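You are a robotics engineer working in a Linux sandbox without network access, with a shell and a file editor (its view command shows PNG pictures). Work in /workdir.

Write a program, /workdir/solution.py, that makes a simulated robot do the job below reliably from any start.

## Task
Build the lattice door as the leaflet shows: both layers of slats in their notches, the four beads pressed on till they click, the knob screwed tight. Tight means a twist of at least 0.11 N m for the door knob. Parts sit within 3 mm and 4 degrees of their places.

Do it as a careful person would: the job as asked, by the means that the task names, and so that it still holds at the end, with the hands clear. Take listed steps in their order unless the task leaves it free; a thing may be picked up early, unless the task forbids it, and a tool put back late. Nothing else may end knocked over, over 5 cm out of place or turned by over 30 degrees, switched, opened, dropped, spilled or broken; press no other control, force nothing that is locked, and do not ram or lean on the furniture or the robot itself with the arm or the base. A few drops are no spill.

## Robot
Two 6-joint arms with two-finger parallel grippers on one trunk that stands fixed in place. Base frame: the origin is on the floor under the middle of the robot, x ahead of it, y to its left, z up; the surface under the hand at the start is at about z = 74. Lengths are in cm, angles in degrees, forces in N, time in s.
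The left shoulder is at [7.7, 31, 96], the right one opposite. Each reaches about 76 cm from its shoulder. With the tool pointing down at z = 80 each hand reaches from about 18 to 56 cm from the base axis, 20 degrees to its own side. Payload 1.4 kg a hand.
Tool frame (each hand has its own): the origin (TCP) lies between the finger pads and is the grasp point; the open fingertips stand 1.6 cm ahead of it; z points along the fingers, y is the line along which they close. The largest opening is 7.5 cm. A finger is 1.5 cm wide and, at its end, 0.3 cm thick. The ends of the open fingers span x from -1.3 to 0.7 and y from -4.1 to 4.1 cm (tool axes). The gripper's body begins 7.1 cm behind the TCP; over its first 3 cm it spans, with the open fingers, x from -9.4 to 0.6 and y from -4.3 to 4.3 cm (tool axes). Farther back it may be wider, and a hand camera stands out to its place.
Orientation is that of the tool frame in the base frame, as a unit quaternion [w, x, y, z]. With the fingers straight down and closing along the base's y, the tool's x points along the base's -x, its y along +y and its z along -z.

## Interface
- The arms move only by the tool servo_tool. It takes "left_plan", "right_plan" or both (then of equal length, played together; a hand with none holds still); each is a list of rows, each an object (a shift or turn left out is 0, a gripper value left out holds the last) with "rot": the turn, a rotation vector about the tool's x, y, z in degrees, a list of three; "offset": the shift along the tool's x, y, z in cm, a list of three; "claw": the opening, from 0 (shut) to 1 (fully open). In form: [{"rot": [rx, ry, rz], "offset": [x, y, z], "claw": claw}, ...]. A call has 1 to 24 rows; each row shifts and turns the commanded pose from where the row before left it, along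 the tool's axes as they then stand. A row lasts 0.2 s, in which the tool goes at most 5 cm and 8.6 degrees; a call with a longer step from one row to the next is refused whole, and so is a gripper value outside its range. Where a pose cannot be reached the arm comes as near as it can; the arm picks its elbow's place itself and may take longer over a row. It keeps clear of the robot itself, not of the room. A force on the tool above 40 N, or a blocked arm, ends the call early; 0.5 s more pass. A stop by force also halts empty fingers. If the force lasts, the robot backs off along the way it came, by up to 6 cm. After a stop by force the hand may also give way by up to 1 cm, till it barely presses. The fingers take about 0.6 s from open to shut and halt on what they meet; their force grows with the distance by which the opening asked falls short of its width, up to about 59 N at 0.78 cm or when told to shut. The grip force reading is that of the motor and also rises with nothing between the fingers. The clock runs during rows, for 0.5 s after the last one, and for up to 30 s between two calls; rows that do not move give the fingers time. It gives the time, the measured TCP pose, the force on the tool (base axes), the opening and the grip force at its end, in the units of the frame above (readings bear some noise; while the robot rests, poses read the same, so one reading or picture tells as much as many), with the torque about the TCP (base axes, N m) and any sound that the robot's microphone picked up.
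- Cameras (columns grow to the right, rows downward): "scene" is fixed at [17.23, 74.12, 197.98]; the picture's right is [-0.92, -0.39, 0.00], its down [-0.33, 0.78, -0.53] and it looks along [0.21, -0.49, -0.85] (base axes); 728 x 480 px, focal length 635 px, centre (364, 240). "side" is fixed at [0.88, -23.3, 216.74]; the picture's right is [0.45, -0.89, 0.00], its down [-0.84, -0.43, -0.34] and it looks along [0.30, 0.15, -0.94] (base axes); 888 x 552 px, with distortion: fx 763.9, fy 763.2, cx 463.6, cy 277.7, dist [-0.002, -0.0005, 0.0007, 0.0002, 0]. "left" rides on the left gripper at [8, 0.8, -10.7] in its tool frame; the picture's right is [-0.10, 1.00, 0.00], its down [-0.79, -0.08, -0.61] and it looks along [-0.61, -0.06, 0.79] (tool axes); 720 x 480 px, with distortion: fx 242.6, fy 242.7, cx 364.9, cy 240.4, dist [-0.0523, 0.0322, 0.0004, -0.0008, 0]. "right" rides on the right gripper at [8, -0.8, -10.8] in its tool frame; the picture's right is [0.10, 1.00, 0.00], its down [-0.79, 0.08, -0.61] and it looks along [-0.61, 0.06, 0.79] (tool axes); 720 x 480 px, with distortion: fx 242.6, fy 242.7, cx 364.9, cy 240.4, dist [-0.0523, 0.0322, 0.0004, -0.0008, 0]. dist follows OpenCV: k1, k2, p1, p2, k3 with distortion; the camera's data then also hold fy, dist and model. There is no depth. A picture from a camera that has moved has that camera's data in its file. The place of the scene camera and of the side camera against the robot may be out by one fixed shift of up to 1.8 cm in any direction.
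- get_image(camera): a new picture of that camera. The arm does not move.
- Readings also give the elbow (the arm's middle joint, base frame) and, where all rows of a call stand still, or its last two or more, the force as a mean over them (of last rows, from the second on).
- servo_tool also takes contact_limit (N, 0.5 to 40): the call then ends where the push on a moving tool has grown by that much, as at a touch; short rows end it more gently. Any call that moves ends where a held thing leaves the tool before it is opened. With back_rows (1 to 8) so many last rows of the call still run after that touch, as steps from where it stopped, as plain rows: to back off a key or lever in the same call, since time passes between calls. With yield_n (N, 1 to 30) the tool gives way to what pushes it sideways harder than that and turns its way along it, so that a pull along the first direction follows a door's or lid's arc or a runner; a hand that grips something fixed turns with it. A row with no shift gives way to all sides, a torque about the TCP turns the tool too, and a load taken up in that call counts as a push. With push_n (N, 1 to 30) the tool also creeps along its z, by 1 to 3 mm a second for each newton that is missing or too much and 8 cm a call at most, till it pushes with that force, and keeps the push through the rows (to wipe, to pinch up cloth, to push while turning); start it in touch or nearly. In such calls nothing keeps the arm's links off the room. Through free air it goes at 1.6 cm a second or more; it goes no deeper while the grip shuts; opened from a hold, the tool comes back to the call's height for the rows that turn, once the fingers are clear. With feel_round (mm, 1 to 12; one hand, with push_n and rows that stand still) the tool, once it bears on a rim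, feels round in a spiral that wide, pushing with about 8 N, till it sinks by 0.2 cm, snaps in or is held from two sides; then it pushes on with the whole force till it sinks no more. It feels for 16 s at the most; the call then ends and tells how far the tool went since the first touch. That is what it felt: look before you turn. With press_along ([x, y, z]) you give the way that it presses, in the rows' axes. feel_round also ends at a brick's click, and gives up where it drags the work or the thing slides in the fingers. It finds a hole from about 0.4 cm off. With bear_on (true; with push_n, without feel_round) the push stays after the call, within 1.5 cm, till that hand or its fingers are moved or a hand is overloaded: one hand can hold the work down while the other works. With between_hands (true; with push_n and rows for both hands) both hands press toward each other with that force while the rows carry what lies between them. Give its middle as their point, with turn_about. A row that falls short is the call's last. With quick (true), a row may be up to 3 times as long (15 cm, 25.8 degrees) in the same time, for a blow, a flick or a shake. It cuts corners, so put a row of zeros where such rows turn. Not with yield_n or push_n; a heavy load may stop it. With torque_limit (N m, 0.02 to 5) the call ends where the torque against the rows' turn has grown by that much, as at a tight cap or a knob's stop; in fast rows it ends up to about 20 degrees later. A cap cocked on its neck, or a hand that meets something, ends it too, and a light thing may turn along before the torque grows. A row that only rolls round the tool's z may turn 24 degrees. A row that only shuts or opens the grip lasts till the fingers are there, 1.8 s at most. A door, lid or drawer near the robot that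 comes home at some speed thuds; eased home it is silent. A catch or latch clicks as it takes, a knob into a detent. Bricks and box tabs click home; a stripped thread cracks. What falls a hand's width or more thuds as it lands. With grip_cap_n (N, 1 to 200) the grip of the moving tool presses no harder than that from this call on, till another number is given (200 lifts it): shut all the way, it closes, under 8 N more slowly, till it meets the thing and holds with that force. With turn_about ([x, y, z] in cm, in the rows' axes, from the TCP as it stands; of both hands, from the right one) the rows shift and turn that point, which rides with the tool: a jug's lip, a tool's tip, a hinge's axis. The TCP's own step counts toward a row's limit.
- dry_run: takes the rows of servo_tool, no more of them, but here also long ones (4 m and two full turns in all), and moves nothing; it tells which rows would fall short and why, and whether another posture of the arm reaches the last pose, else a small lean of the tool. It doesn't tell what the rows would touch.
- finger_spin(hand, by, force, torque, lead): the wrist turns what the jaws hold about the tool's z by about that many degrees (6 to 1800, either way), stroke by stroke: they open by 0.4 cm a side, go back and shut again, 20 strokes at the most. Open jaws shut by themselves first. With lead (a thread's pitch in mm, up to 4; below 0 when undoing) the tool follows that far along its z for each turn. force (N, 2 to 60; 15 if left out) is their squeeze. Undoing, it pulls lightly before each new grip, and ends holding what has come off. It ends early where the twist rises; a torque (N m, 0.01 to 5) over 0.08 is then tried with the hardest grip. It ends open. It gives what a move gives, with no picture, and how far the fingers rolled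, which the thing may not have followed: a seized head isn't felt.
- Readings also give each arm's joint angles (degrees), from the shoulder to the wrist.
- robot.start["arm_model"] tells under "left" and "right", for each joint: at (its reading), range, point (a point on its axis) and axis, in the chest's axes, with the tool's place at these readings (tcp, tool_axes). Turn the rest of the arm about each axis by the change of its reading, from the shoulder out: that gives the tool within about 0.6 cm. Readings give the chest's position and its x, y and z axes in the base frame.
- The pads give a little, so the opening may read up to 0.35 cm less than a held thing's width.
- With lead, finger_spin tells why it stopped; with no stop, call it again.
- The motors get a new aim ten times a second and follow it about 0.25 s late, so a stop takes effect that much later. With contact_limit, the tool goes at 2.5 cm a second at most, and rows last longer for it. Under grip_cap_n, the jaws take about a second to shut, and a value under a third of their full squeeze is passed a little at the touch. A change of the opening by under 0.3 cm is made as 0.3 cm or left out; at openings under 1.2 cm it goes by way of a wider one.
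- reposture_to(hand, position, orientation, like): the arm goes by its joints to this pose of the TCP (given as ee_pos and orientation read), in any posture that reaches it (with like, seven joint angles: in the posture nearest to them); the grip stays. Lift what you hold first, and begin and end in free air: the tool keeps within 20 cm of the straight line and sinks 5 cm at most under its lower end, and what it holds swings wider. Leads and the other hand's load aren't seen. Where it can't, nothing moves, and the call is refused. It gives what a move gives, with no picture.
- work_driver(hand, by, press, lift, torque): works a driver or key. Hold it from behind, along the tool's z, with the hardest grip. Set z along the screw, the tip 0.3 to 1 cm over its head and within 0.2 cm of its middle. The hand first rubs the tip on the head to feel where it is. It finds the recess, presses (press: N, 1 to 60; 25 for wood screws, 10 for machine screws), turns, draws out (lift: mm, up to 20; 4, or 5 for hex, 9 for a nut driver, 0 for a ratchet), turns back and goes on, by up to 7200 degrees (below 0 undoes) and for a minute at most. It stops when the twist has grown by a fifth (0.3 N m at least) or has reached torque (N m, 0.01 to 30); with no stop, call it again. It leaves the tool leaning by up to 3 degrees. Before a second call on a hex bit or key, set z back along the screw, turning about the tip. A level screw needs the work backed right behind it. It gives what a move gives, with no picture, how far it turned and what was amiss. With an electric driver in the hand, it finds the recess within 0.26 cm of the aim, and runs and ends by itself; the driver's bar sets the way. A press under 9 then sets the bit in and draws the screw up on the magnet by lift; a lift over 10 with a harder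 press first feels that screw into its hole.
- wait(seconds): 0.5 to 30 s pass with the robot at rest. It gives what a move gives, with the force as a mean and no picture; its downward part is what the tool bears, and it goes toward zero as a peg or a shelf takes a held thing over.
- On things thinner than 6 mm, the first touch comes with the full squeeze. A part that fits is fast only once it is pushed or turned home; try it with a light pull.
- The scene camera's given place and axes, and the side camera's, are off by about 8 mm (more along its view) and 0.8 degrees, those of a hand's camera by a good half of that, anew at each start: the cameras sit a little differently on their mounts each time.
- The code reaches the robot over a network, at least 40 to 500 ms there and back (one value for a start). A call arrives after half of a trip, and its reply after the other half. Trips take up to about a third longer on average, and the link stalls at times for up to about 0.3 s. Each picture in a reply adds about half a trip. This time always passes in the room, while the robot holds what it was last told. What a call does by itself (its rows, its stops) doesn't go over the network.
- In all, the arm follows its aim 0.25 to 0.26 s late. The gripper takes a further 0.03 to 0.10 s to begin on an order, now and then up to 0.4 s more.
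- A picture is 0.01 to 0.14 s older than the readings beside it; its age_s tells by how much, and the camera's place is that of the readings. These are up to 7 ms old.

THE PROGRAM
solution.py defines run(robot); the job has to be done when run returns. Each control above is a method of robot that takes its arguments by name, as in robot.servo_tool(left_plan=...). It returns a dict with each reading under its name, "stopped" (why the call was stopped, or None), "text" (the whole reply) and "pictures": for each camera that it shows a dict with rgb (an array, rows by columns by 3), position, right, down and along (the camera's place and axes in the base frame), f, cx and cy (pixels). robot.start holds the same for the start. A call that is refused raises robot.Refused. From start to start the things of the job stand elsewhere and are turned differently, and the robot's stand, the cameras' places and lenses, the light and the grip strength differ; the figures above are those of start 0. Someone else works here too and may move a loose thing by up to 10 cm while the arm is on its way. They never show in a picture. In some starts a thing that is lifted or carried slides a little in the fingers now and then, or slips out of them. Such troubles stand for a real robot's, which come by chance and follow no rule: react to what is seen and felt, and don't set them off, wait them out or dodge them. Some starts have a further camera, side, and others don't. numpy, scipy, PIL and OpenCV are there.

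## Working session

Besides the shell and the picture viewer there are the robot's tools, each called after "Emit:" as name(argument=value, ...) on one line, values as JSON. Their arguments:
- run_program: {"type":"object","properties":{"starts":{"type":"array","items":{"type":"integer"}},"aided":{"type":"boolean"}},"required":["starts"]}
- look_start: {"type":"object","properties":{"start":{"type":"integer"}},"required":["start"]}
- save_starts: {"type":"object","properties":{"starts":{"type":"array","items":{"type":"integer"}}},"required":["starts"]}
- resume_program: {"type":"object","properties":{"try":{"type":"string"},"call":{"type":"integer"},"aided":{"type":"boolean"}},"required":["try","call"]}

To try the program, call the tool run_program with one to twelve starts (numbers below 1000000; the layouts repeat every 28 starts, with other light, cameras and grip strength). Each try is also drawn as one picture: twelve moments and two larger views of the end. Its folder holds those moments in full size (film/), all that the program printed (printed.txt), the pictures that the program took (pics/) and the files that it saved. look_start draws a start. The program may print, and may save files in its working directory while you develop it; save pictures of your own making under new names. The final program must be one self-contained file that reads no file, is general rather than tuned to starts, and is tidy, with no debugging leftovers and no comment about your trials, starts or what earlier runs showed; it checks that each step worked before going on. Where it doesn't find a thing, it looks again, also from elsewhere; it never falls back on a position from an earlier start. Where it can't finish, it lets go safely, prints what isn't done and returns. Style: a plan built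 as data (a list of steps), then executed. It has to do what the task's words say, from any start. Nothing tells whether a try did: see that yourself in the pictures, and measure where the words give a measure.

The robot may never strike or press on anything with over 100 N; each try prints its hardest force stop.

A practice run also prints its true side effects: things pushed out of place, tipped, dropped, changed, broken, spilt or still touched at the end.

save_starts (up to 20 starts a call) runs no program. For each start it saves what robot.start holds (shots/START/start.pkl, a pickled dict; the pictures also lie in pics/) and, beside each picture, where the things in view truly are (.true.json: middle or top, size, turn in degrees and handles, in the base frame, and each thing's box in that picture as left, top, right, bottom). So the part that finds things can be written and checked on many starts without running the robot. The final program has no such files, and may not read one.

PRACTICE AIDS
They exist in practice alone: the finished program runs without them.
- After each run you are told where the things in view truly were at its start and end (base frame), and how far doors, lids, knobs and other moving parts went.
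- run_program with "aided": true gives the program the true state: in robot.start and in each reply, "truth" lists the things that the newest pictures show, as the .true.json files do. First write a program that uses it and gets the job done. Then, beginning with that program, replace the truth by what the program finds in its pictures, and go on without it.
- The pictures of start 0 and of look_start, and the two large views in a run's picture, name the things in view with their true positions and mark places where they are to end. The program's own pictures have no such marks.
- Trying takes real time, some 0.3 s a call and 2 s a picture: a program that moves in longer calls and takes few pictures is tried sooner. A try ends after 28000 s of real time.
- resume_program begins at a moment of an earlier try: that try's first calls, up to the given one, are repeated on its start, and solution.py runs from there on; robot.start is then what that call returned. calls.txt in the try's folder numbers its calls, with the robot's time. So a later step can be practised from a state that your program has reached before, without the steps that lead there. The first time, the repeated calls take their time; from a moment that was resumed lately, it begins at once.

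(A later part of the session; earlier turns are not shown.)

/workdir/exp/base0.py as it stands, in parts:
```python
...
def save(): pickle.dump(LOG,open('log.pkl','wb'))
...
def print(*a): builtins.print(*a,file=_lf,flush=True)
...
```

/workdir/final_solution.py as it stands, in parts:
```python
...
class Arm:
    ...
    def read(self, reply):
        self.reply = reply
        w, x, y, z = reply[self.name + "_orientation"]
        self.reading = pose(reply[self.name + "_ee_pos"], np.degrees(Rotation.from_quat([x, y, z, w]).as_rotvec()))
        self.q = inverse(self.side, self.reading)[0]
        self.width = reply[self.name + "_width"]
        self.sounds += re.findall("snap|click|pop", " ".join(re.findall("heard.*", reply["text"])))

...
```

```bash
cd /workdir; python3 - <<'E'
import glob,re,numpy as np
rows=[]
for f in sorted(glob.glob('runs/05[137]_start*/log.txt')):
    name=''
    L=open(f).read().split('\n')
    for i,l in enumerate(L):
        if l.startswith('====='):name=' '.join(l.split()[1:4])
        if l.startswith('CHECK') and ']' in l:
            ends=re.findall(r'\((\d+), ([\d.]+)\)',l);a=[float(x) for x in re.findall(r'[\d.]+',l.split(']')[1])]
            sc=min(float(m)*int(n)/max(int(n),15) for n,m in ends) if len(ends)==2 else 0
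            rows.append((round(sc,2),max(a),f.split('/')[1],name,l))
print(len(rows))
for r in sorted(rows)[:14]:print(r)
print()
for r in sorted(rows,key=lambda r:-r[1])[:10]:print(r)
E
python3 - <<'E'
from PIL import Image
import glob
d='/workdir/runs/059_start380/pics/'
fs=sorted(glob.glob(d+'*.png'))
print([f.split('/')[-1] for f in fs if 235<int(f.split('/')[-1][:3])<480])
E
```

```text
365
(0.16, 0.19, '053_start340', 'upper medium slat', 'CHECK [(100, 0.52), (100, 0.16)] [0.01 0.04 0.19 0.12]')
(0.23, 0.13, '051_start324', 'upper long slat', 'CHECK [(100, 0.4), (100, 0.23)] [0.06 0.01 0.06 0.13]')
(0.29, 0.22, '051_start324', 'upper medium slat', 'CHECK [(100, 0.71), (100, 0.29)] [0.09 0.05 0.03 0.22]')
(0.32, 0.12, '051_start326', 'upper long slat', 'CHECK [(100, 0.41), (100, 0.32)] [0.04 0.05 0.04 0.12]')
(0.59, 0.07, '053_start347', 'lower short slat', 'CHECK [(87, 0.59), (87, 1.0)] [0.07 0.01 0.   0.07]')
(0.65, 0.09, '053_start347', 'upper long slat', 'CHECK [(100, 0.65), (100, 0.95)] [0.08 0.09 0.09 0.  ]')
(0.66, 0.06, '057_start351', 'lower short slat', 'CHECK [(88, 0.66), (88, 0.93)] [0.   0.05 0.06 0.01]')
(0.66, 0.09, '051_start327', 'lower short slat', 'CHECK [(76, 0.66), (91, 0.99)] [0.02 0.09 0.05 0.01]')
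(0.67, 0.13, '053_start338', 'upper medium slat', 'CHECK [(100, 0.67), (100, 0.96)] [0.04 0.02 0.13 0.07]')
(0.69, 0.1, '051_start328', 'upper medium slat', 'CHECK [(100, 0.69), (100, 0.92)] [0.1  0.   0.02 0.08]')
(0.71, 0.09, '057_start350', 'lower short slat', 'CHECK [(87, 0.71), (87, 0.99)] [0.09 0.01 0.02 0.06]')
(0.71, 0.1, '057_start355', 'lower short slat', 'CHECK [(75, 0.71), (91, 1.0)] [0.06 0.1  0.04 0.  ]')
(0.72, 0.05, '051_start329', 'lower short slat', 'CHECK [(78, 0.72), (89, 0.98)] [0.02 0.01 0.05 0.04]')
(0.73, 0.05, '057_start356', 'lower short slat', 'CHECK [(88, 0.73), (88, 1.0)] [0.02 0.05 0.05 0.03]')

(0.29, 0.22, '051_start324', 'upper medium slat', 'CHECK [(100, 0.71), (100, 0.29)] [0.09 0.05 0.03 0.22]')
(0.96, 0.2, '053_start339', 'upper short slat', 'CHECK [(100, 0.96), (100, 1.0)] [0.16 0.2  0.02 0.02]')
(0.16, 0.19, '053_start340', 'upper medium slat', 'CHECK [(100, 0.52), (100, 0.16)] [0.01 0.04 0.19 0.12]')
(0.79, 0.16, '051_start330', 'lower medium slat', 'CHECK [(91, 0.79), (91, 0.91)] [0.04 0.03 0.16 0.11]')
(0.86, 0.16, '051_start330', 'upper medium slat', 'CHECK [(100, 0.86), (100, 0.99)] [0.16 0.05 0.02 0.07]')
(0.87, 0.16, '053_start343', 'lower medium slat', 'CHECK [(89, 0.87), (92, 0.97)] [0.16 0.12 0.02 0.02]')
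(0.89, 0.15, '051_start328', 'lower medium slat', 'CHECK [(91, 0.9), (93, 0.89)] [0.03 0.15 0.08 0.  ]')
(0.78, 0.15, '051_start328', 'lower medium slat', 'CHECK [(90, 0.78), (93, 1.0)] [0.   0.15 0.07 0.06]')
(0.85, 0.15, '053_start343', 'upper medium slat', 'CHECK [(100, 0.85), (100, 0.98)] [0.03 0.01 0.15 0.11]')
(0.85, 0.15, '053_start346', 'upper medium slat', 'CHECK [(100, 0.85), (100, 0.97)] [0.02 0.   0.15 0.12]')
['240_left.png', '244_left.png', '258_left.png', '260_left.png', '264_right.png', '270_right.png', '273_right.png', '287_right.png', '290_right.png', '308_left.png', '310_left.png', '313_left.png', '315_left.png', '317_left.png', '319_left.png', '322_right.png', '324_right.png', '326_right.png', '328_right.png', '330_right.png', '333_right.png', '335_right.png', '341_right.png', '344_right.png', '358_right.png', '361_right.png', '380_left.png', '383_left.png', '385_left.png', '387_left.png', '389_left.png', '391_left.png', '394_right.png', '396_right.png', '398_right.png', '400_right.png', '402_right.png', '404_right.png', '407_right.png', '413_right.png', '416_right.png', '430_right.png', '433_right.png', '435_right.png', '441_right.png', '449_right.png', '452_right.png', '455_left.png', '457_left.png', '459_left.png', '461_left.png', '463_left.png', '465_left.png', '468_right.png', '470_right.png', '472_right.png', '475_right.png', '477_right.png', '479_right.png']
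```

```bash
cd /workdir; python3 - <<'E'
from PIL import Image
d='/workdir/runs/059_start380/pics/'
n=[287,290,358,361,430,433]
im=Image.new('RGB',(1440,1440))
for i,k in enumerate(n):im.paste(Image.open(d+f'{k}_right.png'),(720*(i%2),480*(i//2)))
im.save('v/check380.png')
E
```

```text
(no output)
```

View /workdir/v/check380.png

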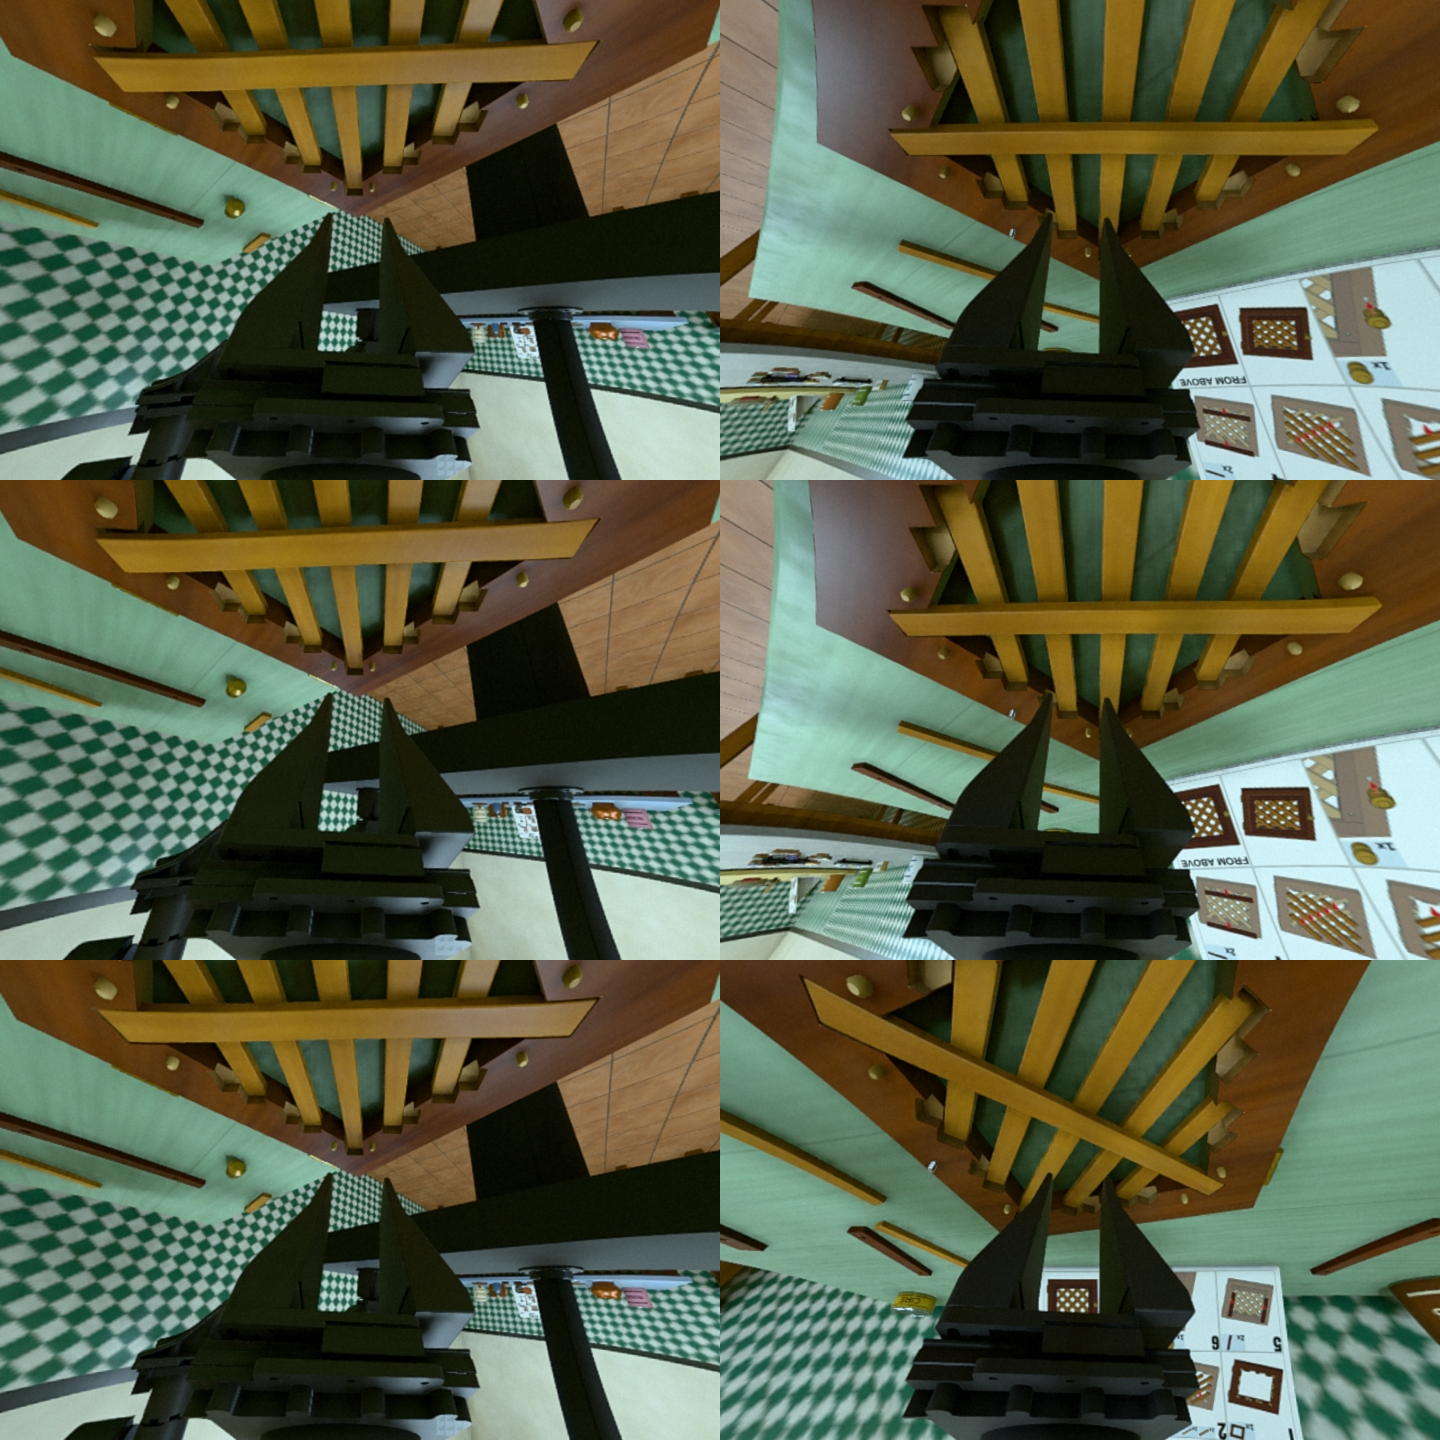

